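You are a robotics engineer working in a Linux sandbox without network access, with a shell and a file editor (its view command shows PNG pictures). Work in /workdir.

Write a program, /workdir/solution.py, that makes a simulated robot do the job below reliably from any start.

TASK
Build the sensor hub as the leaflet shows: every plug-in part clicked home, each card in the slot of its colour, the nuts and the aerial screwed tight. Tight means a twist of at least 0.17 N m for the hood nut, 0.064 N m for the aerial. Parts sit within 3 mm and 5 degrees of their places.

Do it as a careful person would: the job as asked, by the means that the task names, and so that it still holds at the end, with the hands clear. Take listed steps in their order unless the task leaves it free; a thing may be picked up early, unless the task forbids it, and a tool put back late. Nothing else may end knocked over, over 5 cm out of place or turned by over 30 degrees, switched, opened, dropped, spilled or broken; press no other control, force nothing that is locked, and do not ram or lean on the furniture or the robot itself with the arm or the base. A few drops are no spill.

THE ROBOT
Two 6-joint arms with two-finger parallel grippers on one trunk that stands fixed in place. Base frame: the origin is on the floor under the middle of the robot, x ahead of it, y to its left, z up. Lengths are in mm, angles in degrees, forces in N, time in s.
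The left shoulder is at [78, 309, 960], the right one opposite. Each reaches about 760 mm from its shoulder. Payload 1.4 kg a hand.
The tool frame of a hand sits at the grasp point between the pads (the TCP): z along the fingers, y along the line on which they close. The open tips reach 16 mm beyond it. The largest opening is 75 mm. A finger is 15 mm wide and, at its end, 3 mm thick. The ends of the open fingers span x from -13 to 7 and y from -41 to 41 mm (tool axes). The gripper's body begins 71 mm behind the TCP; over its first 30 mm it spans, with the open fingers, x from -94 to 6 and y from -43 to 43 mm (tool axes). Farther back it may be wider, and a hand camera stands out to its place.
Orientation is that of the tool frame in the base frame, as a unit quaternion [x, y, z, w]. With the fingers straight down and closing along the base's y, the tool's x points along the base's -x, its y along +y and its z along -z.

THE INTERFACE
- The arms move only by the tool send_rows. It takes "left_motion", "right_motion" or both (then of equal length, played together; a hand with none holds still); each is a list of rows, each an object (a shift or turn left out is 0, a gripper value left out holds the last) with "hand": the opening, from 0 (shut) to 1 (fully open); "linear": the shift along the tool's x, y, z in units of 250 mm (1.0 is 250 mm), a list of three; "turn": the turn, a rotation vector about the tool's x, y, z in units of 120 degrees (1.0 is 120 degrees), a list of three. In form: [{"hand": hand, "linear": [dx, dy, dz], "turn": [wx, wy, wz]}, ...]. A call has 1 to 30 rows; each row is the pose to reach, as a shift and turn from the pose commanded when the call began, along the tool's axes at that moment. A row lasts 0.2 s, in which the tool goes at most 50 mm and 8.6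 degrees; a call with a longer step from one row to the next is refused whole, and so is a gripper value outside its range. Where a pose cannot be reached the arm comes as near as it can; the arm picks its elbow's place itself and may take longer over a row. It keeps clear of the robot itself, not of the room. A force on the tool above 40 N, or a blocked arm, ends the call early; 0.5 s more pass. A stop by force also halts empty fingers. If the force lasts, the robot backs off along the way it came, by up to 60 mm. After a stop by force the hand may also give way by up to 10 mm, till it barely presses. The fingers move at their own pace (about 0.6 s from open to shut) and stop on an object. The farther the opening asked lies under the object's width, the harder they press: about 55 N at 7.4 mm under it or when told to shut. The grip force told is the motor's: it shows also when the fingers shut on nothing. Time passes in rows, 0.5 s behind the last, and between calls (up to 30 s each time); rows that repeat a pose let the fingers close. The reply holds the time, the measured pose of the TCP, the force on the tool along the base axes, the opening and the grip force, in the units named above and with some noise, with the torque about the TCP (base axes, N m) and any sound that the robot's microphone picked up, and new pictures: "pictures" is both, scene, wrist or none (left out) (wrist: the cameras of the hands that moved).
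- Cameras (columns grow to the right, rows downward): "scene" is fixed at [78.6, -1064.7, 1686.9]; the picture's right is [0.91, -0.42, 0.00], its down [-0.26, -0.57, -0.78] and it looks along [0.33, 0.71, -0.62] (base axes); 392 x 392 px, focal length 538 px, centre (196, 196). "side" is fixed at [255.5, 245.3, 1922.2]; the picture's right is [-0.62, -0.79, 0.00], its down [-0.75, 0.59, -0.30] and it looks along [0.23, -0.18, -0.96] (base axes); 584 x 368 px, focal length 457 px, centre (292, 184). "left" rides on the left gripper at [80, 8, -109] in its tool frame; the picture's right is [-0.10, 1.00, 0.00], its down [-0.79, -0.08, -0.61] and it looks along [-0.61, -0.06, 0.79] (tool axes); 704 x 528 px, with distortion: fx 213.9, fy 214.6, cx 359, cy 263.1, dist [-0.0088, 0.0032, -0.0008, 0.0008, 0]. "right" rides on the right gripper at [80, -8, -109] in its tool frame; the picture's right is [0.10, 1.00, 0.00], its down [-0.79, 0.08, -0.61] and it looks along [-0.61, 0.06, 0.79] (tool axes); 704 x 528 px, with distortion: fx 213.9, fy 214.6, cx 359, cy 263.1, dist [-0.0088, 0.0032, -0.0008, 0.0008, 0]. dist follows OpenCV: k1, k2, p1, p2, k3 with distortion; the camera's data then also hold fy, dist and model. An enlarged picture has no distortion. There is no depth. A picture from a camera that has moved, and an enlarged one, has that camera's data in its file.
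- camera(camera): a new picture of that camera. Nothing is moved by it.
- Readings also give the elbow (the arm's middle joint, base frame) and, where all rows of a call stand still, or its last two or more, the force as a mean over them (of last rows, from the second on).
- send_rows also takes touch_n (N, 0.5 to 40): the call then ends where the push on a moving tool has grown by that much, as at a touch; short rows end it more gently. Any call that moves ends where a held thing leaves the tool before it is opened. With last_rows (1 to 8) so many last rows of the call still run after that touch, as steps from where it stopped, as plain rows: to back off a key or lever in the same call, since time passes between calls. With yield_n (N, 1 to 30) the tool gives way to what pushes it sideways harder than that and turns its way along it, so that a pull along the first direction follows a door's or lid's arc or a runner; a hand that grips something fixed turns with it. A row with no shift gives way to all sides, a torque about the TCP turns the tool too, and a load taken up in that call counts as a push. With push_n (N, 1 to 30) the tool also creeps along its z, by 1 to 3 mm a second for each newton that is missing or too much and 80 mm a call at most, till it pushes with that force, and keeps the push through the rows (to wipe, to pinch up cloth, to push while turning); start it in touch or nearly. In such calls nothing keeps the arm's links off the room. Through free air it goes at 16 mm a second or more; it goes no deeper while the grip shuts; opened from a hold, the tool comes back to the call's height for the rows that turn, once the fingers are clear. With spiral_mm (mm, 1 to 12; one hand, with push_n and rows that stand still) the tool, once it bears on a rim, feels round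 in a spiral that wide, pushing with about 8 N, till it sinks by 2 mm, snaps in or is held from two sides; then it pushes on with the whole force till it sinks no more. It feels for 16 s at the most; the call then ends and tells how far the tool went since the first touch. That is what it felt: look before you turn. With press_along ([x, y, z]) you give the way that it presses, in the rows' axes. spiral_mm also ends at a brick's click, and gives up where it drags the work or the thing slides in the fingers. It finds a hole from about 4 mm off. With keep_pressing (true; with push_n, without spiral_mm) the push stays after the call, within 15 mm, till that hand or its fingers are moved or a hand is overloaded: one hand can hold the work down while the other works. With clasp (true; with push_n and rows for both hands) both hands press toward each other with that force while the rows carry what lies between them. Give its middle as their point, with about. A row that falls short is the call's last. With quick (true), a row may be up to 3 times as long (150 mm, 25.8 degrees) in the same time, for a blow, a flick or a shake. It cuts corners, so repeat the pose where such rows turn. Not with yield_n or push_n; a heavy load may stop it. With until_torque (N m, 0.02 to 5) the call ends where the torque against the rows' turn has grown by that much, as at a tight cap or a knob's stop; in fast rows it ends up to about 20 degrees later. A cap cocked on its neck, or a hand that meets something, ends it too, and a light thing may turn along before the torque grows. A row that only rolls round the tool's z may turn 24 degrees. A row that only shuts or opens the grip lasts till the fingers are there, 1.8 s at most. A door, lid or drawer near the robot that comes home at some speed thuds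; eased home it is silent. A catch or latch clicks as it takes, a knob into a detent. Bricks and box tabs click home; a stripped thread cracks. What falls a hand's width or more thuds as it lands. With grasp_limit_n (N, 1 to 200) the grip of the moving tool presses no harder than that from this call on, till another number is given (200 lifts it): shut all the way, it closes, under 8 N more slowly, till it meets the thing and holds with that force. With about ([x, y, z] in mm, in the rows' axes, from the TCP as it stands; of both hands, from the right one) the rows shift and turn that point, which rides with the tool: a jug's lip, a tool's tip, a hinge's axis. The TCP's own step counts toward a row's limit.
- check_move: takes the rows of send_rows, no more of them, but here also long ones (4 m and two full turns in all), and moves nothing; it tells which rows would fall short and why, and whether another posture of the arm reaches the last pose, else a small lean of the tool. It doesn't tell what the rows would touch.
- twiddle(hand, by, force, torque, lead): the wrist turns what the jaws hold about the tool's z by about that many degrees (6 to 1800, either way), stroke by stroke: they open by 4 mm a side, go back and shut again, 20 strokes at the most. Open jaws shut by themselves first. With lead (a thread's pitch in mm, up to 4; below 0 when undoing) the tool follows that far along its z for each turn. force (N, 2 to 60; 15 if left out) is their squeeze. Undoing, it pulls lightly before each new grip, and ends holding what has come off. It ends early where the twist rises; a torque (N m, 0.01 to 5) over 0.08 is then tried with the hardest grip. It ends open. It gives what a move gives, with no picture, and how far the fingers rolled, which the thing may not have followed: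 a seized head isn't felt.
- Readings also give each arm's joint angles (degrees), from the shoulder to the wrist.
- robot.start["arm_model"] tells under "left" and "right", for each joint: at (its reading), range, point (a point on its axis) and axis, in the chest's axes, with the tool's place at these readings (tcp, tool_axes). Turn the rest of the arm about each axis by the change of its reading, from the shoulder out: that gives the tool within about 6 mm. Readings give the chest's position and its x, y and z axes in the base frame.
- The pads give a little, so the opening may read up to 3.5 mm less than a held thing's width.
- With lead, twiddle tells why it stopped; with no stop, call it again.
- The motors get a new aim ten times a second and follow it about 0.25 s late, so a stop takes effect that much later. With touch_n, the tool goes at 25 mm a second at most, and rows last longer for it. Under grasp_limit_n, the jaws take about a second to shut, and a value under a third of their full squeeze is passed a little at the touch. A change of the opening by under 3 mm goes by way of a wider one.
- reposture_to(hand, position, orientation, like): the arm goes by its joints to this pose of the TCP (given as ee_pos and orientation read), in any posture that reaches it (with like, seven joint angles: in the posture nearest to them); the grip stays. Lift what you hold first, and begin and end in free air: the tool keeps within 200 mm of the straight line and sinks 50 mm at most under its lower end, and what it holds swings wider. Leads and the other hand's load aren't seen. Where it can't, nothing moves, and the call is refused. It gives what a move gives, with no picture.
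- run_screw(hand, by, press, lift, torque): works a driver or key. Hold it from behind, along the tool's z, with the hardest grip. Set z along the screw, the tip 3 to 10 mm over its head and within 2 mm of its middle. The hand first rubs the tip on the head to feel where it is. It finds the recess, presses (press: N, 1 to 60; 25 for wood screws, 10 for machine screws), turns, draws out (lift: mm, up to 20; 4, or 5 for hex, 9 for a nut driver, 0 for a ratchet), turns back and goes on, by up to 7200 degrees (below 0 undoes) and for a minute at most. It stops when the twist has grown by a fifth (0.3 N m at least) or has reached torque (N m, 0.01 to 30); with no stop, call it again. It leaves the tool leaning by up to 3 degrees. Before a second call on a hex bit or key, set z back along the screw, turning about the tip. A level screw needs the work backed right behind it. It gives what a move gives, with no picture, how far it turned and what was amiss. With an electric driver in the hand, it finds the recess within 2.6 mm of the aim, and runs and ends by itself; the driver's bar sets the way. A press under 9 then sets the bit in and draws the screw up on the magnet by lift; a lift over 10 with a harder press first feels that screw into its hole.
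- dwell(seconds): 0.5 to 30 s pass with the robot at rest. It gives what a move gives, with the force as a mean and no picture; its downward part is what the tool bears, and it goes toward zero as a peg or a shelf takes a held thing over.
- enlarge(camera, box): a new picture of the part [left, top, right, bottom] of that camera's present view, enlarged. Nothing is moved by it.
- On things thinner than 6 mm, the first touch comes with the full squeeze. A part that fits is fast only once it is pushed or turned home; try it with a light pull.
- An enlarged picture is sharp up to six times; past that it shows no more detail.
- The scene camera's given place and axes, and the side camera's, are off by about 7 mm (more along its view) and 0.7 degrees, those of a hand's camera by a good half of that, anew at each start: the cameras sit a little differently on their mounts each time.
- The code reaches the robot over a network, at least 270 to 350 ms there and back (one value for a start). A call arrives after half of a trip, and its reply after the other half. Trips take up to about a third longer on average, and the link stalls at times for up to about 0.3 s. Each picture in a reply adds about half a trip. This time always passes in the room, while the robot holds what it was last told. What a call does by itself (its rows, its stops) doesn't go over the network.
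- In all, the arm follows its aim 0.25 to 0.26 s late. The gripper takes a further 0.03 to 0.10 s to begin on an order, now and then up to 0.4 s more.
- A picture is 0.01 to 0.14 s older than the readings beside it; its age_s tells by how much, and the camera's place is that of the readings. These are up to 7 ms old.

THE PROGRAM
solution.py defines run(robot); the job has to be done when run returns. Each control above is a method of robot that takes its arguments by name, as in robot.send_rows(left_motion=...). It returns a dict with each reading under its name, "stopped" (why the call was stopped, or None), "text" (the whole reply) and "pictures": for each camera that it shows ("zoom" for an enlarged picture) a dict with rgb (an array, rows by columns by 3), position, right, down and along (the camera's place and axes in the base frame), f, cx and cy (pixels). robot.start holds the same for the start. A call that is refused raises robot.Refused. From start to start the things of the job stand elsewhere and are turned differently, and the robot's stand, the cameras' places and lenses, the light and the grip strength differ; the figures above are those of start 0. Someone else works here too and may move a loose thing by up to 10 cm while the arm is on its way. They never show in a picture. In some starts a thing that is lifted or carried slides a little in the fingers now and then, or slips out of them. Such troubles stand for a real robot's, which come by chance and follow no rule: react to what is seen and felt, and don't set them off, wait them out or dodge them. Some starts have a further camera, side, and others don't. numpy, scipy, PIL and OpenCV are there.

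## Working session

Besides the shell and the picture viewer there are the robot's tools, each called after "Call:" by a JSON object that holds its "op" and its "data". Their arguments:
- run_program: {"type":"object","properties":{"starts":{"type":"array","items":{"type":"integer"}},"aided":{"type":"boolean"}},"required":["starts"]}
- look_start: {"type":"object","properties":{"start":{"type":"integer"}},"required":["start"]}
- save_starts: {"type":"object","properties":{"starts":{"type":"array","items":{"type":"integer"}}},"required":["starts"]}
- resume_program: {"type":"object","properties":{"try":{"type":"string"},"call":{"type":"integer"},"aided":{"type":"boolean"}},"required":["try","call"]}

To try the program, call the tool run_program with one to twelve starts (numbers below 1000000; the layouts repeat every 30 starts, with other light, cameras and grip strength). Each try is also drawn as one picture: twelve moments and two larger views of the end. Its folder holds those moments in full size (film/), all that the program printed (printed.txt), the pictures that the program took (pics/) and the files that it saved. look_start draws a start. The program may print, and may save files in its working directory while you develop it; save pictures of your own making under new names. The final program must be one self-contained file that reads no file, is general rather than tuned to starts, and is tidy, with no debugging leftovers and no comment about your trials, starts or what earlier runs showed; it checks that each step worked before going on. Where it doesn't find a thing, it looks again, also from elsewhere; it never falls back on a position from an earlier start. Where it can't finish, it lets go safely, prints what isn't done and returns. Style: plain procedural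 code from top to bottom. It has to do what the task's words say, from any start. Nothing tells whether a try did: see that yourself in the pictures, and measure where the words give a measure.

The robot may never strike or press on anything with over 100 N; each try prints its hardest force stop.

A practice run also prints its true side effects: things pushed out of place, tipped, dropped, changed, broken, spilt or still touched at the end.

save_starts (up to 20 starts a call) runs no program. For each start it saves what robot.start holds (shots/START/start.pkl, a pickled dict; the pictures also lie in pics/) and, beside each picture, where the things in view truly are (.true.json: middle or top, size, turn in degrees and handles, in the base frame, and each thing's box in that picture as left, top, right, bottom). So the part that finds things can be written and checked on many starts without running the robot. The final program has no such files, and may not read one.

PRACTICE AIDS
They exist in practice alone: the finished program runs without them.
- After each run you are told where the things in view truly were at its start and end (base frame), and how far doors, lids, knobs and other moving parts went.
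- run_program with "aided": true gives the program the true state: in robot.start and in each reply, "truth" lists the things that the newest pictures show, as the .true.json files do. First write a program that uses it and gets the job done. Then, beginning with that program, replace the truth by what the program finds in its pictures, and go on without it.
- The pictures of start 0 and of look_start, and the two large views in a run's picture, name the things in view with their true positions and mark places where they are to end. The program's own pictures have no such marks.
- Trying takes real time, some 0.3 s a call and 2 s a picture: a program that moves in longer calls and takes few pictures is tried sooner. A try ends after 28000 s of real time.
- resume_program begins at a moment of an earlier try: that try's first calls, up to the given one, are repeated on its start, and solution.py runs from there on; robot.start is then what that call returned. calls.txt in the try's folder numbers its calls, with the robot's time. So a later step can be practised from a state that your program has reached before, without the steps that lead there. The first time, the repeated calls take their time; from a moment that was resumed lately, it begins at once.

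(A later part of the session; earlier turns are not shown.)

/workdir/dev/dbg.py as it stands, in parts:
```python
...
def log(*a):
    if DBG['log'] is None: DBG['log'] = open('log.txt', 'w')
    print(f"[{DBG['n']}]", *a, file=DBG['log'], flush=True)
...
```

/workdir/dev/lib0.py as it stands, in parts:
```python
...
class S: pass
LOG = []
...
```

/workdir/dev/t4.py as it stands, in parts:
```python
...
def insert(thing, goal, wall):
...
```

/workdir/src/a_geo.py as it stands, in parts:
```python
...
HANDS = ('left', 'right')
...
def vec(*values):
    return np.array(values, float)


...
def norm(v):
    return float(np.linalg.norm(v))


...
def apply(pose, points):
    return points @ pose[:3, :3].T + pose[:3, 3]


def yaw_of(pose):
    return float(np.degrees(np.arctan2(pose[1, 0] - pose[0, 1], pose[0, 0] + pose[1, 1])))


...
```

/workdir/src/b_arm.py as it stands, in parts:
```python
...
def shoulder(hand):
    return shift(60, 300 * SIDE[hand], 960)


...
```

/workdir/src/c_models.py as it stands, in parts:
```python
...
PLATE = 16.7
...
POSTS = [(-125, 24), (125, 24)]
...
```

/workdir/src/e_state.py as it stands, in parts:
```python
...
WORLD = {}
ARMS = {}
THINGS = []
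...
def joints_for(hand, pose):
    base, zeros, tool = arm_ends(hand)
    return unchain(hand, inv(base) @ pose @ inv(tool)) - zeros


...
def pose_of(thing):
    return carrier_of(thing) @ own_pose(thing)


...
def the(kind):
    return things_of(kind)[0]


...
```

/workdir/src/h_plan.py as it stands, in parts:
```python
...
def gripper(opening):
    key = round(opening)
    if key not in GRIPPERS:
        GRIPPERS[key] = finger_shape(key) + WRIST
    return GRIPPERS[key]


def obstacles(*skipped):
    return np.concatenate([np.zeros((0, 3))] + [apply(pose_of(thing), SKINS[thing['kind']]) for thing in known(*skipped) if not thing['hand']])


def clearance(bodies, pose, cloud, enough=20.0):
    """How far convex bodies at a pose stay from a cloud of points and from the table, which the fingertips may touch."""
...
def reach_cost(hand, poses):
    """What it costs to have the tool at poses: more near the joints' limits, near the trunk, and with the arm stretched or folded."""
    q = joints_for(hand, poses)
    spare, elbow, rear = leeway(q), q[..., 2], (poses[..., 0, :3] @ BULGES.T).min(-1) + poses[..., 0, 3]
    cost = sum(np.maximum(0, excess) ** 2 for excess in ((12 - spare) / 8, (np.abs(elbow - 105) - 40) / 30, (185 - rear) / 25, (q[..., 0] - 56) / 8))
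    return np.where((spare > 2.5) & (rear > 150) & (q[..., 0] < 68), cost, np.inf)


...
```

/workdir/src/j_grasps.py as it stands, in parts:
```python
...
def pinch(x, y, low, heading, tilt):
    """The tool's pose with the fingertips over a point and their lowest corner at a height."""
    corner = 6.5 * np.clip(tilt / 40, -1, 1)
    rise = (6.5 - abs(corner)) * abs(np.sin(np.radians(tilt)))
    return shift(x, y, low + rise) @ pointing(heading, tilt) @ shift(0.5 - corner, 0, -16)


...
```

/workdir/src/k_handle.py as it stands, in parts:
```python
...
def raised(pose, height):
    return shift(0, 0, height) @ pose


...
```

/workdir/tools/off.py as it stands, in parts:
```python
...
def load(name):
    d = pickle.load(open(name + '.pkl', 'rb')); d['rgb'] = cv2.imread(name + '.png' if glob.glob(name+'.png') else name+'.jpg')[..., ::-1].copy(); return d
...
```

```bash
cd /workdir; python3 - <<'E'
import re,glob
for run in sorted(glob.glob('runs/023_start*')):
    L=open(run+'/log.txt',errors='ignore').read().split('\n'); last=None
    for i,l in enumerate(L):
        m=re.match(r'\[(\d+)\] +t\d+ +(.*)',l)
        if not m: continue
        n,s=int(m.group(1)),m.group(2)
        if s.startswith('settle'): last=(n,s[10:s.index(']')+1],n-prev)
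        if s.startswith('bear'): b=s[8:s.index(']')+1]
        if s.startswith('enter') and s.split()[2] in('relay','fuse','flex') and run[-2:] in('70','72','76'): print(run[-2:],n,re.sub(' +',' ',f"set{last[2]} {last[1]} bear {b} {s[9:]}"))
        if not s.startswith('settle'): prev=n
    
E
cat tools/steps.py; cat tools/off.py
```

```text
70 247 set4 [1.8 3. 0.5] bear [1.1 6.5 0.5] relay True [ 0.2 1.1 6.5 0.5 0. -0. ]
70 267 set6 [0.7 1.3 1.7] bear [2. 5.4 0.6] relay True [-1.8 -1. 5.4 -0.1 0.3 0.6]
70 288 set4 [1.9 4.2 0.7] bear [1. 5.3 0.5] relay True [ 0.7 0.7 5.3 0.3 0.1 -0.4]
70 299 set7 [2.6 3.9 1.5] bear [2.4 4.6 0.6] relay True [ 0. 2.3 4.6 0.6 0.2 -0.1]
70 307 set4 [1.1 2.3 1.1] bear [1.8 4.2 0.5] relay True [0.3 1.8 4.2 0.4 0.2 0. ]
70 325 set4 [1.3 2. 1.1] bear [1.7 2.7 0.5] fuse True [ -1.7 -0.1 2.7 0.7 -0.2 179.8]
70 343 set2 [0.6 3.4 0.9] bear [ 0.8 -0.5 0.2] fuse True [ -0.7 0.1 -0.5 0.3 -0.1 180. ]
70 382 set5 [1.6 3.4 1.1] bear [1.4 3.7 0.5] flex True [ 1.2 0.6 3.7 0.2 -0.3 0.3]
70 436 set3 [1.4 2. 0.6] bear [1.4 4.3 0.3] flex True [ 1.1 0.8 4.3 0.2 -0.2 0.1]
70 478 set6 [1.1 2.8 1.3] bear [0.4 0.9 0.2] flex True [ 0.1 -0.4 0.8 -0. 0.2 0. ]
72 201 set5 [0.4 2.7 0.2] bear [0.8 5.5 0.2] relay True [-0.1 -0.8 5.5 0. 0.1 -0.2]
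72 222 set6 [2.6 3.4 0.6] bear [5. 6.8 1.4] relay False [ 2.5 4.3 6.8 0.9 -1. 0.2]
72 227 set4 [1.5 3.6 0.9] bear [1.4 5.8 0.7] relay True [ 1.4 0.1 5.8 0.5 -0.5 -0.1]
72 246 set4 [1.5 3.7 0.8] bear [1.7 7.1 0.6] relay True [ 1.7 0.4 7.1 0.1 -0.5 -0.1]
72 270 set4 [0.8 2.1 0.2] bear [1. 2.1 0.1] fuse True [-0.9 -0.5 2.1 -0.1 0.1 0.1]
72 281 set7 [0.5 1.3 0.4] bear [1.1 4.5 0.4] fuse True [-1. -0.1 4.5 0.1 0.4 0.1]
72 292 set7 [1. 3.4 1.3] bear [0.7 4.3 0.2] fuse True [-0.5 0.4 4.3 -0.1 0. -0.2]
72 303 set7 [1.4 3.9 1.6] bear [1.2 1.1 0.2] fuse True [0. 0.4 1.1 0.2 0.1 0. ]
72 314 set7 [2.8 4.5 1.8] bear [0.8 3.7 0.1] fuse True [-0.8 0.7 3.7 0.1 -0.1 0.1]
72 335 set4 [ 4.3 -0.4 1.7] bear [0.6 3.8 0.5] fuse True [ -0.6 0.2 3.8 0.2 -0.7 179.8]
72 378 set6 [1. 3.2 1.3] bear [0.8 0.3 0.5] flex True [ 0.2 -0.8 0.3 -0.5 0.1 -0. ]
72 395 set2 [1.4 2.4 0.4] bear [1.2 0.6 0.3] flex True [-0.5 -1.1 0.6 0.1 0.2 -0.2]
72 431 set6 [1. 3.6 1.6] bear [0.3 0.4 0.7] flex True [ 0.2 -0.3 0.4 0. -0.2 0.7]
76 164 set6 [2.3 3.7 0.5] bear [0.6 5.1 0.4] relay True [-0.5 -0.4 5.1 0.3 0.3 0.1]
76 185 set6 [3.5 1.6 1.7] bear [4.6 8. 1.1] relay False [ 3.7 2.7 8. 0.8 -0.7 -0.3]
76 193 set7 [2.8 3.9 1.1] bear [3.6 7. 1. ] relay False [ 2.8 2.2 7. 0.8 -0.4 -0.5]
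76 201 set7 [1.5 4.5 0.7] bear [2.3 4.9 0.4] relay True [-0.9 2.1 5. 0.4 0.1 0. ]
76 222 set6 [3.3 0.1 1.5] bear [3.3 6.5 0.1] relay False [-2.4 -2.3 6.5 -0. -0. -0. ]
76 230 set7 [2.9 1.1 1. ] bear [2.7 4.7 0.4] relay True [-1.8 -2. 4.7 -0.2 0.3 0.1]
76 242 set8 [0.6 2.3 1.3] bear [0.9 3.4 0.6] relay True [ 0.4 0.8 3.4 -0.1 -0.3 0.5]
76 251 set5 [0.7 2.6 0.8] bear [1.3 2.4 0.4] relay True [ 0. -0.6 2.4 -0.1 0.3 0.2]
76 350 set3 [1.5 3.5 1.2] bear [1.3 6.7 0.4] relay True [-0.5 1.2 6.7 0.2 -0.2 0.3]
76 361 set7 [3.1 4.4 0.9] bear [3.6 6.4 0.9] relay False [-2.3 2.7 6.4 0.9 0.3 0. ]
76 366 set4 [1.7 3. 0.3] bear [4.2 6.2 1.1] relay False [-2. 3.6 6.2 1. 0.5 0. ]
76 373 set6 [2. 3.9 1.1] bear [1.2 2. 0.6] relay True [0.4 0.9 2. 0.5 0.3 0.2]
76 380 set3 [1.2 2.4 0.4] bear [1.7 2.3 0.4] relay True [-2. 1.5 2.4 0.3 0.2 -0.1]
76 388 set4 [0.9 2.3 1. ] bear [1.3 4. 0.5] relay True [1.1 0.5 4. 0.5 0.2 0. ]
76 399 set7 [3.5 3.9 0.5] bear [1.4 4.8 0.9] relay True [-0.7 -0. 4.8 0.7 0.6 -0. ]
76 425 set2 [1.3 3. 0.7] bear [1.1 2.7 0.2] relay True [ 0.9 -0.7 2.7 0.2 0. 0.2]
76 444 set4 [1.8 3.4 1.4] bear [ 0.7 -1.2 0.2] fuse True [-0.1 -0.7 -1.2 -0.1 -0.1 -0.2]
76 455 set7 [1.1 3.9 1.1] bear [1.3 2.7 0.5] fuse True [ 1.2 -0.5 2.7 -0.3 -0.1 -0.4]
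76 464 set5 [1.5 3.2 0.4] bear [3.2 3.3 0.7] fuse False [-2.8 1.5 3.3 0.3 0.5 0.4]
76 472 set7 [2.1 2.7 1. ] bear [3.7 3.3 0.8] fuse True [-1.7 2.2 3.3 0.5 0.6 0.3]
76 482 set6 [1.8 3.5 0.9] bear [ 1.5 -1.2 0.5] fuse True [-1.9 -1.4 -1.2 -0.4 0.1 -0.3]
76 493 set7 [1.1 3.4 1.1] bear [ 1.4 -0.4 0.4] fuse True [-0.8 0. -0.4 0.1 0.4 -0.1]
76 501 set4 [1.1 2.2 1.2] bear [1.2 3.5 0.4] fuse True [-0.9 -2. 3.5 0.1 0.3 0.1]
# steps.py run hand a b : joint steps, lags and tool shifts call by call
import sys,re; sys.path.insert(0,'/workdir/tools'); from off import *
run='/workdir/runs/'+sys.argv[1].replace('_','_start'); h={'l':'left','r':'right'}[sys.argv[2]]; C=pickle.load(open(run+'/calls.pkl','rb')); last=None
for n in range(int(sys.argv[3]),int(sys.argv[4])+1):
    name,kw,r,A=C[n-1]
    if name=='enlarge' or h+'_ee_pos' not in r: continue
    q,a,p=A[h]['q'],A[h]['aim'],np.array(r[h+'_ee_pos'])
    if last: print(n,name[:4],'da',(a-last[1]).round(1),'dq',(q-last[0]).round(1),'lag',(a-q).round(1),'dp',(p-last[2]).round(1))
    last=q,a,p
import numpy as np, cv2, pickle, sys, json, glob
from scipy.spatial.transform import Rotation as Rot
np.set_printoptions(precision=2, suppress=True, linewidth=200)
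def load(name):
    d = pickle.load(open(name + '.pkl', 'rb')); d['rgb'] = cv2.imread(name + '.png' if glob.glob(name+'.png') else name+'.jpg')[..., ::-1].copy(); return d
def Kof(d): return np.array([[d['f'], 0, d['cx']], [0, d.get('fy', d['f']), d['cy']], [0, 0, 1.]])
def pnp(d, P, U):
    ok, r, t = cv2.solvePnP(np.array(P, float), np.array(U, float), Kof(d), None, flags=cv2.SOLVEPNP_SQPNP)
    r, t = cv2.solvePnPRefineLM(np.array(P, float), np.array(U, float), Kof(d), None, r, t)
    R = cv2.Rodrigues(r)[0]; t = t.ravel()
    q = (np.array(P) @ R.T + t) @ Kof(d).T
    print('pnp res', np.abs(q[:, :2] / q[:, 2:] - U).max())
    return R, t
def rect(d, R, t, xr, yr, s, z=0, grid=10, gain=1.0):
    X, Y = np.meshgrid(np.arange(xr[0], xr[1], 1 / s), np.arange(yr[1], yr[0], -1 / s))
    q = (np.stack([X, Y, 0 * X + z], -1) @ R.T + t) @ Kof(d).T
    im = cv2.remap(d['rgb'], (q[..., 0] / q[..., 2]).astype('f4'), (q[..., 1] / q[..., 2]).astype('f4'), cv2.INTER_CUBIC)
    im = (255 * (im / 255.) ** (1 / gain)).astype('u1')
    if grid:
        for x in range(int(np.ceil(xr[0] / grid)) * grid, int(xr[1]), grid):
            cv2.putText(im, str(x), (int((x - xr[0]) * s) - 8, 10), 0, 0.35, (255, 0, 255), 1)
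            for y in range(int(np.ceil(yr[0] / grid)) * grid, int(yr[1]), grid):
                cv2.drawMarker(im, (int(round((x - xr[0]) * s)), int(round((yr[1] - y) * s))), (255, 0, 255), cv2.MARKER_CROSS, 5)
        for y in range(int(np.ceil(yr[0] / grid)) * grid, int(yr[1]), grid):
            cv2.putText(im, str(y), (0, int((yr[1] - y) * s) + 4), 0, 0.35, (255, 0, 255), 1)
    return im
def out(name, im): cv2.imwrite('/workdir/v/' + name + '.png', np.ascontiguousarray(im[..., ::-1]))
def tile(ims, cols):
    h = max(i.shape[0] for i in ims); w = max(i.shape[1] for i in ims)
    M = np.zeros(((len(ims) + cols - 1) // cols * h, cols * w, 3), 'u1')
    for k, i in enumerate(ims): M[k // cols * h:k // cols * h + i.shape[0], k % cols * w:k % cols * w + i.shape[1]] = i
    return M
def src(*names):
    return '\n'.join(open('/workdir/' + n).read() for n in names)
def overlay(G, d, shape, pose, others=(), gain=1.4, k=1):
    im = (255 * (d['rgb'] / 255.) ** (1 / gain)).astype('u1')
    im = cv2.resize(im, None, fx=k, fy=k, interpolation=cv2.INTER_CUBIC) if k != 1 else im.copy()
    p, n, c = G['outline'](d, shape, pose, others, 4)
    for u in G['project'](d, G['apply'](pose, p)) * k:
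        cv2.circle(im, (int(u[0]), int(u[1])), 0 if k == 1 else 1, (255, 0, 255), -1)
    return im
def campose(d):
    T = np.eye(4); M = np.stack([d['right'], d['down'], d['along']], 1); T[:3, :3] = Rot.from_matrix(M).as_matrix(); T[:3, 3] = d['position']; return T
def calibrate(G, make, P, views, free, rounds=3, slack=(20, 20, 20, 5, 5, 5), others=None, hold=None):
    """views: list of [pic, pose]; refines P[free]"""
    for it in range(rounds):
        m = make(P); data = []
        for i, v in enumerate(views):
            v[1], sh, _, _ = G['fit'](v[0], m, v[1], np.diag(np.square(hold or slack)), v[2] if len(v) > 2 else (), 12 if it == 0 else 6)
            data.append(G['fit'].last)
            if it == rounds - 1: print('share %.2f' % sh, end=' ')
        def pts(m, idt):
            ident, off = idt
            return np.array([m[int(i)]['points'][int(a)] * (1 - u) + m[int(i)]['points'][int(b)] * u for i, a, b, u in ident]) + off
        def res(m, poses): return [((G['project'](v[0], G['apply'](T, pts(m, dd[4]))) - dd[2]) * dd[1]).sum(1) for v, T, dd in zip(views, poses, data)]
        poses = [v[1] for v in views]; r0 = np.concatenate(res(m, poses)); w = np.concatenate([dd[3] for dd in data])
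        J = [(np.concatenate(res(make({**P, k: P[k] + .01}), poses)) - r0) / .01 for k in free]
        base = [pts(m, dd[4]) for dd in data]; ofs = np.cumsum([0] + [len(b) for b in base])
        for i, (v, dd) in enumerate(zip(views, data)):
            for e in np.eye(6):
                col = np.zeros(len(r0)); col[ofs[i]:ofs[i + 1]] = (((G['project'](v[0], G['apply'](v[1] @ G['from_twist'](.01 * e), base[i])) - dd[2]) * dd[1]).sum(1) - r0[ofs[i]:ofs[i + 1]]) / .01; J.append(col)
        J = np.array(J).T; pri = np.r_[np.ones(len(free)) * .5, np.tile(1 / np.square(hold or slack), len(views))]
        H = (J.T * w) @ J + np.diag(pri); x = -np.linalg.solve(H, (J.T * w) @ r0)
        for k, dx in zip(free, x): P[k] += dx
        for i, v in enumerate(views): v[1] = v[1] @ G['from_twist'](x[len(free) + 6 * i:][:6])
    sd = np.sqrt(np.diag(np.linalg.inv(H)))
    print(); print(', '.join(f'{k}={P[k]:.2f}' + ('?' if s > .25 else '') for k, s in zip(free, sd)))

def logged(G, run, kind, least=.6):
    """views [picture, pose, others] of the logged fits of a kind"""
    V = []
    for folder in sorted(glob.glob(f'/workdir/runs/{run}*')):
      for n in sorted(glob.glob(folder + '/p[0-9]*.pkl')):
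        for f in pickle.load(open(n, 'rb'))['fits']:
            if f['kind'] == kind and f['share'] > least:
                d = load(n[:-4]); d['name'] = n[14:-4]
                V.append([d, f['pose'], [(G['SHAPES'][a] if a else G['finger_shape'](d['width']), T) for a, T, l in f['others'] if a or l == 9]])
    return V
HEAD = src('src/a_geo.py', 'src/b_arm.py', 'src/c_models.py', 'src/d_vision.py')
```

```bash
cd /workdir; export OMP_NUM_THREADS=1 OPENBLAS_NUM_THREADS=1; python3 tools/steps.py 023_76 l 176 201; echo; python3 tools/steps.py 023_72 r 272 293; head -30 dev/e5.py | cut -c1-200; ls runs | cut -c1-3 | uniq | tr '\n' ' '
```

```text
178 send da [ 0.2  1.3  3.9 -6.1  1.3 -0.1] dq [ 0.3  1.8  1.3 -3.8  0.6 -0.3] lag [ 0.   1.1 -0.2 -0.6  0.4 -0.3] dp [  3.3  -4.4 -19.2]
180 send da [-0.1  1.1 -0.8  0.8  0.4  2.4] dq [-0.1  0.7  0.3 -0.2  0.4  1.8] lag [ 0.1  1.5 -1.3  0.5  0.4  0.3] dp [-0.4  1.9 -7.9]
181 send da [-0.1 -0.9  0.3 -0.2 -1.3 -0.3] dq [ 0.   0.  -0.2  0.2 -0.4 -0. ] lag [-0.   0.6 -0.8  0.1 -0.5 -0.1] dp [-1.  -0.9  0.4]
182 send da [ 0.   1.  -0.2 -0.8 -0.3 -1.8] dq [-0.   0.4 -0.  -0.  -0.3 -1.3] lag [-0.   1.2 -0.9 -0.8 -0.5 -0.6] dp [-1.1  0.9 -3.1]
183 send da [-0.  -0.7 -1.   0.7  0.5  0.4] dq [-0.2  0.1 -0.9 -0.  -0.   0. ] lag [ 0.2  0.4 -1.  -0.  -0.  -0.1] dp [ 4.3 -1.9  3.6]
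184 send da [-0.2  1.   0.2 -0.  -1.3 -2. ] dq [-0.   0.7 -0.6  0.  -0.7 -1.8] lag [ 0.   0.8 -0.2 -0.  -0.6 -0.3] dp [-0.6 -0.6 -3.7]
185 send da [ 0.4 -1.5  5.3 -4.   1.6  2.1] dq [ 0.4 -2.1  4.6 -4.   0.9  1.3] lag [ 0.   1.3  0.5 -0.1  0.1  0.5] dp [-1.  -1.3 -0.4]
186 send da [-0.  -2.  -2.4  1.7 -0.2 -0.5] dq [-0.  -0.2 -1.   1.4 -0.  -0.1] lag [ 0.  -0.6 -0.9  0.2 -0.1  0. ] dp [-0.6  0.4  5.3]
188 send da [-0.   1.8  0.3 -0.4 -0.  -1.2] dq [ 0.   0.1  0.1 -0.2  0.  -0.8] lag [-0.   1.2 -0.7  0.  -0.1 -0.4] dp [ 0.1  0.3 -1.1]
189 send da [ 0.  -0.8  0.1  0.9  0.8  1.7] dq [-0.   0.  -0.4  0.9  0.4  1.1] lag [ 0.   0.3 -0.2 -0.   0.2  0.2] dp [-0.4  1.5  0.8]
190 send da [-0.   1.  -0.4 -0.3 -0.4  0.6] dq [-0.2  0.3 -0.  -0.  -0.2  0.6] lag [ 0.2  1.  -0.6 -0.3  0.   0.2] dp [ 0.2  0.7 -2.9]
191 send da [-0.2 -0.7 -0.  -0.  -1.1 -1.1] dq [-0.   0.2 -0.6  0.1 -0.7 -0.5] lag [ 0.   0.1 -0.  -0.5 -0.3 -0.3] dp [-0.1 -2.1  0.8]
192 send da [-0.   0.2 -0.5  0.1  0.3 -1.3] dq [ 0.1  0.1 -0.3  0.1  0.1 -1.3] lag [-0.   0.2 -0.2 -0.4 -0.1 -0.3] dp [ 0.5 -0.1  1. ]
193 send da [ 0.2  0.5  2.7 -1.8  0.6  1.8] dq [ 0.2 -0.5  2.  -2.1  0.5  0.7] lag [ 0.   1.2  0.5 -0.2 -0.   0.8] dp [-0.2 -0.6 -4. ]
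194 send da [-0.  -2.1 -2.2  1.6 -0.  -0.8] dq [ 0.  -0.1 -0.6  0.8 -0.  -0.1] lag [ 0.  -0.8 -1.2  0.6 -0.   0.1] dp [-0.1  0.1  3.3]
196 send da [0.  0.9 0.5 0.5 0.7 0.8] dq [-0.1 -0.  -0.1  0.6  0.1  0.6] lag [ 0.1  0.2 -0.5  0.5  0.6  0.3] dp [-0.6  1.6  0.2]
197 send da [-0.1 -0.  -0.1 -0.6 -0.5 -1.1] dq [ 0.   0.  -0.  -0.2 -0.  -0.3] lag [ 0.   0.2 -0.6  0.   0.  -0.5] dp [ 0.5 -0.5  0.2]
198 send da [ 0.   0.  -0.   0.8 -0.   0.4] dq [-0.2  0.  -0.5  0.9 -0.1 -0. ] lag [ 0.2  0.1 -0.1 -0.1  0.1 -0.1] dp [-0.3  2.   1.3]
199 send da [-0.1  1.  -0.5 -0.3 -0.8  1.1] dq [ 0.1  0.1  0.  -0.2 -0.2  0.7] lag [-0.   1.  -0.6 -0.2 -0.4  0.3] dp [-0.6 -1.7 -0.7]
200 send da [ 0.1 -0.8  0.  -0.2  0.5 -1.5] dq [ 0.1 -0.1  0.  -0.   0.1 -1.1] lag [-0.   0.2 -0.6 -0.4 -0.1 -0.1] dp [0.  0.3 0.3]
201 send da [-0.1  2.4  2.3 -1.7  0.3  1.2] dq [-0.1  0.3  1.  -1.2  0.4  0.5] lag [ 0.   2.3  0.7 -0.9 -0.2  0.6] dp [ 1.2  1.8 -6.6]

273 send da [0. 0. 0. 0. 0. 0.] dq [ 0.1 -0.  -0.  -0.   0.  -0. ] lag [-0.1  1.   0.3 -0.4 -0.4 -0.1] dp [-0.1  0.4  0.1]
274 send da [ 0.1 -3.  -1.6  2.8  0.5  0. ] dq [ 0.1 -0.9 -0.3  1.2  0.1  0. ] lag [-0.1 -1.1 -1.   1.2 -0.  -0.1] dp [-0.6  0.1  8.2]
276 send da [ 0.1  1.   0.5 -0.6 -0.4 -1.8] dq [ 0.  -0.2  0.   0.  -0.1 -1.2] lag [-0.   0.1 -0.5  0.6 -0.3 -0.6] dp [1.  0.5 1.2]
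277 send da [ 0.  -0.2  0.   0.   0.4 -0.2] dq [-0.2 -0.  -0.   0.2 -0.1 -0.2] lag [ 0.1 -0.  -0.5  0.4  0.2 -0.7] dp [-0.1 -1.   0. ]
278 send da [-0.1 -0.  -0.  -0.7 -0.1  2.2] dq [-0.   0.  -0.1 -0.1  0.   1.2] lag [ 0.  -0.1 -0.4 -0.2  0.   0.4] dp [-0.1  0.   0.1]
279 send da [-0.   0.  -0.1  0.6 -0.7 -2.4] dq [ 0.1 -0.  -0.2  0.4 -0.3 -1.5] lag [-0.1 -0.  -0.3  0.  -0.4 -0.6] dp [0.2 0.7 0.7]
280 send da [ 0.1  1.2 -0.2 -0.6  1.1  2.5] dq [ 0.   0.5 -0.1 -0.5  0.4  1.8] lag [-0.   0.6 -0.4 -0.   0.3  0.1] dp [ 0.   0.  -3.3]
281 send da [ 0.3 -0.2  1.  -1.3 -0.1  0.1] dq [ 0.2  0.1  0.5 -0.8  0.1  0. ] lag [ 0.1  0.3  0.1 -0.6  0.1  0.2] dp [-0.6  0.8 -2.8]
282 send da [-0.1  1.  -0.2  0.3 -0.5 -0.3] dq [ 0.   0.7 -0.1 -0.   0.  -0. ] lag [-0.   0.7  0.1 -0.2 -0.4 -0.1] dp [-0.7 -0.4 -3.9]
283 send da [0. 0. 0. 0. 0. 0.] dq [-0.   0.  -0.   0.1  0.  -0. ] lag [-0.   0.7  0.1 -0.3 -0.4 -0.1] dp [-0.1 -0.2  0. ]
284 send da [0. 0. 0. 0. 0. 0.] dq [ 0.   0.1 -0.1  0.   0.1  0. ] lag [-0.   0.6  0.1 -0.3 -0.5 -0.1] dp [-0.2  0.1 -0.2]
285 send da [ 0.  -2.9 -1.8  3.2  0.5 -0.1] dq [-0.  -1.6 -0.6  1.9  0.1 -0.1] lag [ 0.  -0.8 -1.1  1.  -0.1 -0.1] dp [ 0.6 -0.5 13.4]
287 send da [-0.   2.2  0.4 -1.8  0.1  0.6] dq [ 0.   0.3  0.  -0.6 -0.   0.1] lag [-0.   1.1 -0.6 -0.2 -0.   0.4] dp [ 1.1  1.  -2.3]
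288 send da [ 0.   0.2  0.   0.6 -0.6 -2.1] dq [-0.2  0.3 -0.1  0.1 -0.4 -1.3] lag [ 0.2  1.  -0.6  0.2 -0.2 -0.4] dp [-0.1 -0.4 -2.3]
289 send da [-0.1 -0.9 -0.1  0.1 -0.3 -0.2] dq [-0.1  0.1 -0.1  0.2 -0.3 -0.3] lag [ 0.1 -0.1 -0.5  0.2 -0.1 -0.3] dp [-0.1 -0.1 -0.4]
290 send da [-0.1  0.1 -0.1  0.2  0.3  0.7] dq [ 0.1 -0.  -0.1  0.1  0.1  0.2] lag [-0.   0.1 -0.5  0.3 -0.   0.2] dp [0.5 0.2 0.6]
291 send da [ 0.1 -0.  -0.1  0.1  0.1  0.1] dq [-0.1  0.  -0.1  0.1 -0.   0. ] lag [ 0.1  0.1 -0.5  0.3  0.1  0.3] dp [ 0.  -0.2  0.2]
292 send da [ 0.4  1.6  1.4 -2.3  0.5  1.5] dq [ 0.3  0.6  0.2 -0.9  0.6  1.6] lag [ 0.1  1.   0.7 -1.2 -0.   0.2] dp [-0.8  0.7 -5.1]
293 send da [-0.1  0.1 -0.2  0.4 -0.5 -0.4] dq [-0.   0.5  0.2 -0.4 -0.1 -0.1] lag [ 0.1  0.7  0.3 -0.4 -0.4 -0.1] dp [-0.4 -0.5 -4.1]
def jrows(h, qs, grip=None, **kw):
    p0, Rc = S.cmd[h]; W = [fk(h, q) for q in qs]
    rows = [{'linear': (Rc.T @ (a - p0) / 250).tolist(), 'turn': (rv(Rc.T @ b) / 120).tolist(), **({} if grip is None else {'hand': grip / 75})} for a, b in W]
    r = call('send_rows', **{h + '_motion': rows}, **kw); S.cmd[h] = W[-1]; LOG[-1][2]['qcmd'] = (h, qs[-1]); return r
def main(robot):
    rng = np.random.default_rng(3)
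    h = 'left'
    jmove(h, A(430, 230, 900), tool(-20, 10))
    q0 = ik(h, *S.cmd[h])[0]
    for k in range(5): call('dwell', seconds=0.5 + k); LOG[-1][2]['qcmd'] = (h, q0)
    sg = A(1, 1, -1, 1, 1, 1) * A(1, 1, 1, 2, 2, 2)
    for a in [.1, .2, .3, .4, .5, .6, .8, 1, 1.2, 1.4, 1.3, 1.2, 1.1, 1, .9, .8, .6, .4, .2, 0, -.5, -1, 1, 1, 1, -1, -1, -1, 1, 2, 2, 0, 0]:
        jrows(h, [q0 + a * sg])
    for amp in (1, .5, 1, .5):
        jrows(h, [q0 + 1.5 * sg]); jrows(h, [q0 + amp * a * sg for a in (0, -1, .8, -.6, .4, -.3, .2, -.1, 0)])
    for k in range(25):
        jrows(h, [q0 + rng.normal(size=6) * .5 * np.abs(sg)])
    jmove(h, A(300, 420, 930), tool(0, 10))
    jmove('right', A(380, -60, 930), tool(0, 0))
    for i, (yaw, tilt) in enumerate([(-90, 70), (-60, 60)]):
        p, R = lookpose(h, A(380, -60, 1020), 330, yaw, tilt + 20, 30)
        print(margin(h, p, R))
        if margin(h, p, R) > 1: jmove(h, p, R); zoom(h, A(380, -60, 1020), 1.6, f'hand{i}')
        if i == 0:
            jmove('right', A(380, -60, 930), tool(90, 0)); zoom(h, A(380, -60, 1020), 1.6, f'hand{i}b')
            jmove('right', A(380, -60, 930), tool(0, 0))
    jmove(h, A(300, 450, 950), tool(0, 10)); jmove('right', A(300, -450, 950), tool(0, 10))
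    S.r = {**S.r, 'truth': call('camera', camera='scene')['truth']}
    for name in ('terminal', 'blue', 'red'):
        t = truth(name)
002 003 004 005 006 007 008 009 010 011 012 013 014 015 016 017 018 019 020 021 022 023 
```

```bash
cd /workdir; export OMP_NUM_THREADS=1 OPENBLAS_NUM_THREADS=1; grep -l qcmd ana/*.py tools/*.py; ls runs/00[4-7]*/*.pkl | grep -v '/p[0-9]' | head -20; cat ana/fr4.py | cut -c1-220 | head -30
```

```text
ana/fr.py
ana/fr2.py
runs/004_start1/aer0.pkl
runs/004_start1/aer1.pkl
runs/004_start1/aer2.pkl
runs/004_start1/bd0_1.pkl
runs/004_start1/bd1_1.pkl
runs/004_start1/bd2_1.pkl
runs/004_start1/board1.pkl
runs/004_start1/board2.pkl
runs/004_start1/card0.pkl
runs/004_start1/card1.pkl
runs/004_start1/card2.pkl
runs/004_start1/card3.pkl
runs/004_start1/card4.pkl
runs/004_start1/chas1.pkl
runs/004_start1/flex0.pkl
runs/004_start1/flex1.pkl
runs/004_start1/flex2.pkl
runs/004_start1/flex3.pkl
runs/004_start1/flex4.pkl
runs/004_start1/fuse0.pkl
import pickle, numpy as np, sys
exec(open('src/a_geo.py').read()); exec(open('src/b_arm.py').read())
np.set_printoptions(precision=2, suppress=True, linewidth=200)
R=pickle.load(open('runs/021_start0/rec.pkl','rb'))
groups=[]; 
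for r in R:
    if r['tag']=='h15': groups.append([])
    groups[-1].append(r)
im=np.full((4*250,6*260,3),255,np.uint8)
for i,g in enumerate(groups[:4]):
    for j in range(6):
        q=np.array([r['q'][j]+r['moved'][j] for r in g]); lag=np.array([r['change'][j]+r['lead'][j]-r['moved'][j] for r in g]); c=np.array([r['moved'][j] for r in g])
        ox,oy=j*260+130,i*250+125
        cv2.rectangle(im,(ox-125,oy-120),(ox+125,oy+120),(0,0,0)); cv2.line(im,(ox-125,oy),(ox+125,oy),(200,200,200))
        P=np.stack([ox+(q-np.median(q))*70,oy-lag*80],1).astype(int)
        cv2.polylines(im,[P],False,(220,220,220))
        for p,cc in zip(P,c): cv2.circle(im,tuple(map(int,p)),3,(0,0,255) if cc>.05 else (255,0,0) if cc<-.05 else (0,160,0),-1)
cv2.imwrite('v/a.png',im)
C=pickle.load(open('runs/021_start0/calls.pkl','rb')); E=[];T=[]
for name,kw,r,a in C[5:70]:
    h='left'; q=a[h]['q']; 
    if a[h]['aim'] is None: continue
    P=chain(h,q); J=np.array([np.r_[(chain(h,q+.01*e)[:3,3]-P[:3,3])/1000,np.radians(rotvec(chain(h,q+.01*e)@inv(P)))]/np.radians(.01) for e in np.eye(6)])
    E.append(a[h]['aim']-q); T.append(-np.degrees(J@np.r_[r[h+'_contact_force'],r[h+'_wrist_torque']]/STIFFNESS))
E=np.array(E);T=np.array(T); print((E-T).mean(0),(E-T).std(0),E.std(0)); print([np.polyfit(E[:,j],T[:,j],1).round(2) for j in range(6)])
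```

```bash
cd /workdir; export OMP_NUM_THREADS=1 OPENBLAS_NUM_THREADS=1; head -12 ana/fr.py | cut -c1-240; python3 - <<'E'
import sys; sys.path.insert(0,'/workdir/tools'); from off import *
for f in sorted(glob.glob('/workdir/runs/0*/log.pkl')+glob.glob('/workdir/runs/0*/LOG.pkl')):
    L=pickle.load(open(f,'rb')); S=[l for l in L if 'qcmd' in l[2]]
    if len(S)>40:
        print(f,len(S)); q0=np.array(S[0][2]['qcmd'][1])
        for l in S[:47]:
            h,q=l[2]['qcmd']; r=np.array(l[2][h+'_joint angles']); q=np.array(q)
            if len(q)==6: r=np.delete(r,2)
            print((q-q0).round(2),'->',(r-q0).round(1))
        break
E
```

```text
exec(open('/workdir/dev/lib0.py').read())
import sys
L=pickle.load(open('runs/008_start8/log.pkl','rb'))
q0=None
for n,(name,kw,r) in enumerate(L):
    if 'qcmd' not in r: continue
    h,qc=r['qcmd']; q=np.array(r[h+'_joint angles'])[[0,1,3,4,5,6]]
    if q0 is None: q0=qc
    q2=ik(h,A(*r[h+'_ee_pos']),Rot.from_quat(r[h+'_orientation']).as_matrix())[0]
    print(n,'%.1f'%r['time'],'c',qc-q0,'q',q2-q0,'e',q2-qc)
/workdir/runs/008_start8/log.pkl 71
[0. 0. 0. 0. 0. 0.] -> [-0.1 -1.1  1.1  0.3  0.5 -0.3]
[0. 0. 0. 0. 0. 0.] -> [-0.1 -1.1  1.1  0.3  0.5 -0.3]
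[0. 0. 0. 0. 0. 0.] -> [-0.1 -1.1  1.   0.3  0.5 -0.3]
[0. 0. 0. 0. 0. 0.] -> [-0.1 -1.   1.   0.2  0.5 -0.3]
[0. 0. 0. 0. 0. 0.] -> [-0.1 -1.   0.9  0.2  0.5 -0.3]
[ 0.1  0.1 -0.1  0.2  0.2  0.2] -> [ 0.  -1.   0.9  0.2  0.5 -0.3]
[ 0.2  0.2 -0.2  0.4  0.4  0.4] -> [ 0.  -0.7  0.7  0.2  0.5  0. ]
[ 0.3  0.3 -0.3  0.6  0.6  0.6] -> [ 0.  -0.2 -0.   0.5  0.6  0.2]
[ 0.4  0.4 -0.4  0.8  0.8  0.8] -> [ 0.1 -0.2 -0.   0.4  0.6  0.3]
[ 0.5  0.5 -0.5  1.   1.   1. ] -> [ 0.3 -0.2 -0.   0.4  0.7  0.3]
[ 0.6  0.6 -0.6  1.2  1.2  1.2] -> [ 0.5 -0.1 -0.   0.7  0.8  0.6]
[ 0.8  0.8 -0.8  1.6  1.6  1.6] -> [ 0.5  0.1 -0.4  1.2  0.9  0.9]
[ 1.  1. -1.  2.  2.  2.] -> [ 0.7  0.6 -0.8  1.8  1.3  1.3]
[ 1.2  1.2 -1.2  2.4  2.4  2.4] -> [ 0.9  0.6 -0.8  1.8  1.7  1.8]
[ 1.4  1.4 -1.4  2.8  2.8  2.8] -> [ 1.2  0.8 -0.9  2.1  2.3  2.1]
[ 1.3  1.3 -1.3  2.6  2.6  2.6] -> [ 1.2  0.7 -0.9  2.1  2.3  2.2]
[ 1.2  1.2 -1.2  2.4  2.4  2.4] -> [ 1.2  0.8 -0.9  2.2  2.3  2.3]
[ 1.1  1.1 -1.1  2.2  2.2  2.2] -> [ 1.1  0.7 -0.9  2.   2.2  2.2]
[ 1.  1. -1.  2.  2.  2.] -> [ 1.1  0.8 -0.9  2.   2.2  2.2]
[ 0.9  0.9 -0.9  1.8  1.8  1.8] -> [ 1.   0.7 -0.9  2.   2.   1.9]
[ 0.8  0.8 -0.8  1.6  1.6  1.6] -> [ 0.9  0.7 -0.9  1.9  1.7  1.8]
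[ 0.6  0.6 -0.6  1.2  1.2  1.2] -> [ 0.8  0.7 -0.9  1.8  1.5  1.6]
[ 0.4  0.4 -0.4  0.8  0.8  0.8] -> [ 0.7  0.7 -0.8  1.3  1.4  1.4]
[ 0.2  0.2 -0.2  0.4  0.4  0.4] -> [ 0.3  0.7 -0.6  1.1  0.8  0.8]
[0. 0. 0. 0. 0. 0.] -> [ 0.1  0.7 -0.3  0.6  0.3  0.5]
[-0.5 -0.5  0.5 -1.  -1.  -1. ] -> [-0.3  0.5  0.2 -0.3 -0.5 -0.7]
[-1. -1.  1. -2. -2. -2.] -> [-0.8  0.   0.7 -1.4 -1.5 -1.5]
[ 1.  1. -1.  2.  2.  2.] -> [ 0.8  0.3 -0.4  1.5  1.7  1.4]
[ 1.  1. -1.  2.  2.  2.] -> [ 0.8  0.3 -0.4  1.4  1.6  1.4]
[ 1.  1. -1.  2.  2.  2.] -> [ 0.8  0.3 -0.4  1.4  1.6  1.4]
[-1. -1.  1. -2. -2. -2.] -> [-0.7 -0.1  0.8 -1.6 -1.6 -1.7]
[-1. -1.  1. -2. -2. -2.] -> [-0.7  0.   0.9 -1.7 -1.5 -1.8]
[-1. -1.  1. -2. -2. -2.] -> [-0.7 -0.1  0.9 -1.7 -1.5 -1.8]
[ 1.  1. -1.  2.  2.  2.] -> [ 0.7  0.2 -0.2  1.5  1.5  1.5]
[ 2.  2. -2.  4.  4.  4.] -> [ 1.8  1.2 -1.2  3.3  3.3  3.4]
[ 2.  2. -2.  4.  4.  4.] -> [ 1.8  1.2 -1.2  3.3  3.3  3.4]
[0. 0. 0. 0. 0. 0.] -> [ 0.3  0.9 -0.1  0.5  0.4  0.3]
[0. 0. 0. 0. 0. 0.] -> [ 0.3  0.9 -0.1  0.5  0.5  0.3]
[ 1.5  1.5 -1.5  3.   3.   3. ] -> [ 1.1  1.  -0.5  2.3  2.5  2.4]
[0. 0. 0. 0. 0. 0.] -> [ 0.   0.5  0.2 -0.  -0.1 -0.2]
[ 1.5  1.5 -1.5  3.   3.   3. ] -> [ 1.3  0.6 -0.8  2.4  2.6  2.6]
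[0. 0. 0. 0. 0. 0.] -> [ 0.1  0.6  0.2 -0.  -0.1  0. ]
[ 1.5  1.5 -1.5  3.   3.   3. ] -> [ 1.1  0.6 -0.7  2.4  2.3  2.3]
[0. 0. 0. 0. 0. 0.] -> [-0.1  0.4  0.5 -0.1 -0.2  0. ]
[ 1.5  1.5 -1.5  3.   3.   3. ] -> [ 1.3  0.7 -0.7  2.4  2.6  2.6]
[0. 0. 0. 0. 0. 0.] -> [-0.1  0.6  0.2 -0.2 -0.1  0. ]
[ 1.02 -1.28  0.21 -0.57 -0.45 -0.22] -> [ 0.6 -0.1  0.1 -0.2 -0.1  0. ]
```

```bash
cd /workdir; export OMP_NUM_THREADS=1 OPENBLAS_NUM_THREADS=1; ls /tmp/fric.pkl && python3 ana/fric2.py | grep -v '+runs'; cat tools/ed.py; cat ana/drydbg.py | cut -c1-200; cat ana/why.py | head -20 | cut -c1-220
```

```text
/tmp/fric.pkl
J 1 97 lever range [-0.  0.]
  const mad 0.13 [0.02 0.25]
  model mad 0.13 [ 0.   -0.    0.    0.   -0.    0.    0.02  0.25]
J 2 753 lever range [0.27 0.52]
  const mad 0.26 [-0.12  0.89]
  model mad 0.22 [-0.55 -1.32 -1.72  1.55  0.29  0.08  0.12  0.26]
J 3 725 lever range [0.18 0.28]
  const mad 0.38 [-0.08  0.46]
  model mad 0.37 [ 0.5  -0.96 -2.12 -0.45 -0.32  0.55 -0.18  0.55]
J 4 844 lever range [-0.04  0.13]
  const mad 0.37 [-0.06  0.56]
  model mad 0.34 [-0.43 -8.61 -9.8   0.51 -0.23 -0.71 -0.03  0.53]
J 5 300 lever range [-0.05  0.05]
  const mad 0.19 [0.02 0.44]
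  model mad 0.18 [  0.07  -7.42 -14.52   1.55  -2.8   -3.95   0.01   0.4 ]
J 6 410 lever range [-0.  0.]
  const mad 0.17 [-0.01  0.42]
  model mad 0.16 [  0.04  27.57 -33.64   0.03 -20.83  -9.92  -0.01   0.42]
def sub(f,a,b,n=1):
    f='/workdir/'+f; s=open(f).read(); assert a in s,(f,a); open(f,'w').write(s.replace(a,b) if n==0 else s.replace(a,b,n))
def cut(f,a,b,new):
    """replaces from a up to (not including) b; b None = end of file"""
    f='/workdir/'+f; s=open(f).read(); i=s.index(a); j=len(s) if b is None else s.index(b,i+1); open(f,'w').write(s[:i]+new+s[j:])
# runs the dev build against a crude fake robot, only to catch typos in the wrappers
import sys,os,re; sys.argv=sys.argv[:1]+['-']; 
s=open('/workdir/ana/mock.py').read().split('for run in [a for a')[0]
s=s.replace("exec(src(*sorted(f[9:] for f in glob.glob('/workdir/src/[a-y]_*.py'))))","exec(open('/workdir/solution.py').read())")
s=s.replace("r={'text':text,'stopped':None}","r={'text':text,'stopped':None,'time':s.t,**{h+k:[0,0,0] for h in HANDS for k in ('_contact_force','_wrist_torque')}}")
exec(s); os.makedirs('/tmp/x_start35',exist_ok=True); os.chdir('/tmp/x_start35')
w,a,t,_=pickle.load(open('/workdir/runs/018_start35/ck_replay.pkl','rb')); WORLD.update(w,kept=[]); ARMS.update(a); THINGS[:]=t
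for h in HANDS: ARMS[h].update(q=joints_for(h,PARKED[h]),synced=False,width=75)
R=WORLD['robot']=Fake(); begin=prepare=lambda *a:None; place_chassis(); do_jobs(("board","blue","fuse","hood"))
__name__='x'; exec(open('/workdir/ana/find2.py').read())
ims=[]
for a in sys.argv[1:]:
    run,kind=a.split(':')[:2]; run=run.replace('_','_start'); start_replay(run); st=int(run.split('start')[1])
    w,_,t,_=pickle.load(open(f'/workdir/runs/{run}/ck_replay.pkl','rb')); WORLD.update(w); THINGS[:]=t
    ps=[vec(*k[1:]) for k in truth(st) if k[0]==kind and all(norm(vec(*k[1:])-place_of(o))>30 for o in things_of(kind) if o['found'])] if a.count(':')<2 else [vec(*map(float,a.split(':')[2].split(',')))]
    for p in ps[:1]:
      print(a,p)
      for d in wides():
        goto(d); u=pixels_of(d,p)
        if not in_frame(d,u,10): continue
        col=hues(d); im=d['rgb'].copy(); s=''
        for hull in blobs(col,MAIN[kind]):
            if norm(centroid(hull)-u)<45 and cv2.contourArea(hull)>60:
                cv2.polylines(im,[hull.astype('i4')],True,(255,0,255)); P=silhouette_poses(d,kind,hull)
                s+=f' free {stands_free(col,hull)} n {len(P)}'
                if P:
                    z=snap(d['hand'],apply(P[0],CORNERS[kind])); th=[t for t in things_of(kind) if not t['found']][0]; r=best_match(z,th,P); s+=f" f{z['f']:.0f} score {r[0]:.0f}"
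        print('  ',d['n'],s); c=u.astype(int); im=cv2.resize(np.pad(im,((70,70),(70,70),(0,0)))[c[1]:c[1]+140,c[0]:c[0]+140],None,fx=2,fy=2); cv2.putText(im,f"{st}:{d['n']}",(3,14),0,.45,(255,255,0),1); ims.append(im)
out('a',tile(ims,5))
```

```bash
cd /workdir; export OMP_NUM_THREADS=1 OPENBLAS_NUM_THREADS=1; cat > ana/far.py <<'E'
import sys,time; sys.path.insert(0,'/workdir/tools'); from off import *
exec(src(*sorted(f[9:] for f in glob.glob('/workdir/src/[a-y]_*.py'))))
for run in sys.argv[1:]:
    run=run.replace('_','_start'); w,a,t,_=pickle.load(open(sorted(glob.glob(f'/workdir/runs/{run}/ck_[rps][eul]*.pkl'))[0],'rb'))
    WORLD.clear(); WORLD.update(w,kept=[]); ARMS.update(a); THINGS[:]=t
    P=pose_of(the('chassis')); print(run,P[:2,3].round(),round(yaw_of(P))); cloud=obstacles(the('chassis'))
    for hand,post in zip(HANDS,sorted(POSTS,key=lambda p:-apply(P,vec(*p,0))[1])):
        print(' ',hand,apply(P,vec(*post,0)).round(),round(norm((apply(P,vec(*post,0))-shoulder(hand)[:3,3])[:2])))
        for low in (35,50):
          for tilt in (32,40,48,56,64):
            H=[(reach_cost(hand,P@pinch(*post,PLATE+low,h,tilt)),reach_cost(hand,raised(P@pinch(*post,PLATE+low,h,tilt),62)),clearance(gripper(40),P@pinch(*post,PLATE+low,h,tilt),cloud),h) for h in range(0,360,15)]
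            b=min(H); print('    ',low,tilt,np.array(b).round(1),joints_for(hand,P@pinch(*post,PLATE+low,b[3],tilt)).round())
E
python3 ana/far.py 023_78 023_79; python3 - <<'E'
import json,glob
for s in range(20):
    for f in glob.glob(f'/workdir/shots/{s}/pics/*scene.true.json'):
        d=json.load(open(f)); d=d if isinstance(d,list) else d.get('things',d)
        print(s,[(t.get('middle') or t.get('top'),t.get('turn')) for t in d if 'chassis' in t['name']],end='; ')
E
```

```text
023_start78 [576.  88.] -90
  left [600. 213. 736.] 546
     35 32 [ 0.  0. 20. 60.] [  7.  51.  74.  24.  79. -20.]
     35 40 [ 0.  0. 20. 45.] [  4.  49.  80.  18.  66. -34.]
     35 48 [ 0.  0. 20. 30.] [  0.  52.  78.  20.  51. -50.]
     35 56 [ 0.   0.   5.6 45. ] [  0.  45.  98. -11.  55. -30.]
     35 64 [ 0.   0.  -8.8 45. ] [ -1.  46. 105. -27.  50. -25.]
     50 32 [ 0.  0. 20. 75.] [ 9. 48. 75. 23. 87. -6.]
     50 40 [ 0.  0. 20. 45.] [  4.  48.  79.  20.  66. -34.]
     50 48 [ 0.  0. 20. 30.] [  0.  50.  77.  23.  51. -50.]
     50 56 [ 0.  0. 20. 30.] [ -2.  49.  84.  11.  44. -47.]
     50 64 [ 0.   0.   2.4 45. ] [ -1.  44. 105. -24.  50. -25.]
  right [600. -37. 737.] 601
     35 32 [  0.4   1.2  20.  120. ] [26. 66. 45. 37. 87. -5.]
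     35 40 [  0.   0.  20. 120.] [25. 57. 66. 17. 87. -5.]
     35 48 [ 0.  0. 20. 90.] [ 31.  55.  74.   7. 112.  21.]
     35 56 [  0.    0.   14.5 150. ] [ 18.  55.  80.  -3.  56. -28.]
     35 64 [  0.    0.   -7.7 165. ] [ 14.  61.  72.   2.  38. -39.]
     50 32 [  0.5   2.8  20.  120. ] [26. 66. 43. 39. 87. -5.]
     50 40 [  0.    0.1  20.  120. ] [25. 56. 65. 19. 87. -5.]
     50 48 [ 0.  0. 20. 90.] [ 31.  54.  73.  10. 112.  21.]
     50 56 [  0.   0.  17. 150.] [ 18.  53.  79.  -0.  56. -28.]
     50 64 [  0.    0.   -5.4 165. ] [ 14.  59.  72.   4.  38. -39.]
023_start79 [649. -77.] -80
  left [650.  51. 736.] 641
     35 32 [inf inf 20.  0.] [ 20.  81.  14.  64.  64. -56.]
     35 40 [ 0.4  1.  20.  60. ] [24. 67. 45. 23. 94.  4.]
     35 48 [ 0.  0. 20. 60.] [25. 59. 66.  3. 95.  4.]
     35 56 [ 0.   0.  10.3 30. ] [ 18.  59.  71.  -5.  65. -18.]
     35 64 [ 0.   0.  -5.6 30. ] [ 17.  58.  80. -22.  62. -15.]
     50 32 [inf inf 20.  0.] [ 20.  80.  14.  65.  64. -56.]
     50 40 [ 0.5  1.5 20.  60. ] [24. 66. 44. 26. 94.  4.]
     50 48 [ 0.  0. 20. 60.] [25. 58. 65.  5. 95.  4.]
     50 56 [ 0.  0. 20. 30.] [ 18.  57.  70.  -3.  65. -18.]
     50 64 [ 0.   0.   7.4 30. ] [ 17.  56.  80. -20.  62. -15.]
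  right [ 696. -195.  736.] 644
     35 32 [inf inf 20.  0.] [ 14.  82.  14.  85. 121.  94.]
     35 40 [ 1.1  inf 20.  90. ] [ 9. 74. 34. 31. 88. -0.]
     35 48 [ 0.   0.1 20.  90. ] [ 9. 63. 59.  9. 88. -0.]
     35 56 [ 0.  0. 20. 75.] [ 12.  60.  71.  -7. 103.  11.]
     35 64 [  0.    0.   -0.9 120. ] [  1.  63.  71. -13.  55. -18.]
     50 32 [inf inf 20.  0.] [ 14.  81.  14.  86. 121.  94.]
     50 40 [ 1.3  inf 20.  90. ] [ 9. 73. 31. 34. 88. -0.]
     50 48 [ 0.1  0.2 20.  90. ] [ 9. 62. 58. 11. 88. -0.]
     50 56 [ 0.  0. 20. 75.] [ 12.  58.  71.  -5. 103.  11.]
     50 64 [  0.    0.   10.1 120. ] [  1.  61.  71. -11.  55. -18.]
0 [(None, None)]; 1 [(None, None)]; 2 [(None, None)]; 3 [(None, None)]; 4 [(None, None)]; 5 [(None, None)]; 6 [(None, None)]; 7 [(None, None)]; 8 [(None, None)]; 9 [(None, None)]; 10 [(None, None)]; 11 [(None, None)]; 12 [(None, None)]; 13 [(None, None)]; 14 [(None, None)]; 15 [(None, None)]; 16 [(None, None)]; 17 [(None, None)]; 18 [(None, None)]; 19 [(None, None)]; 
```

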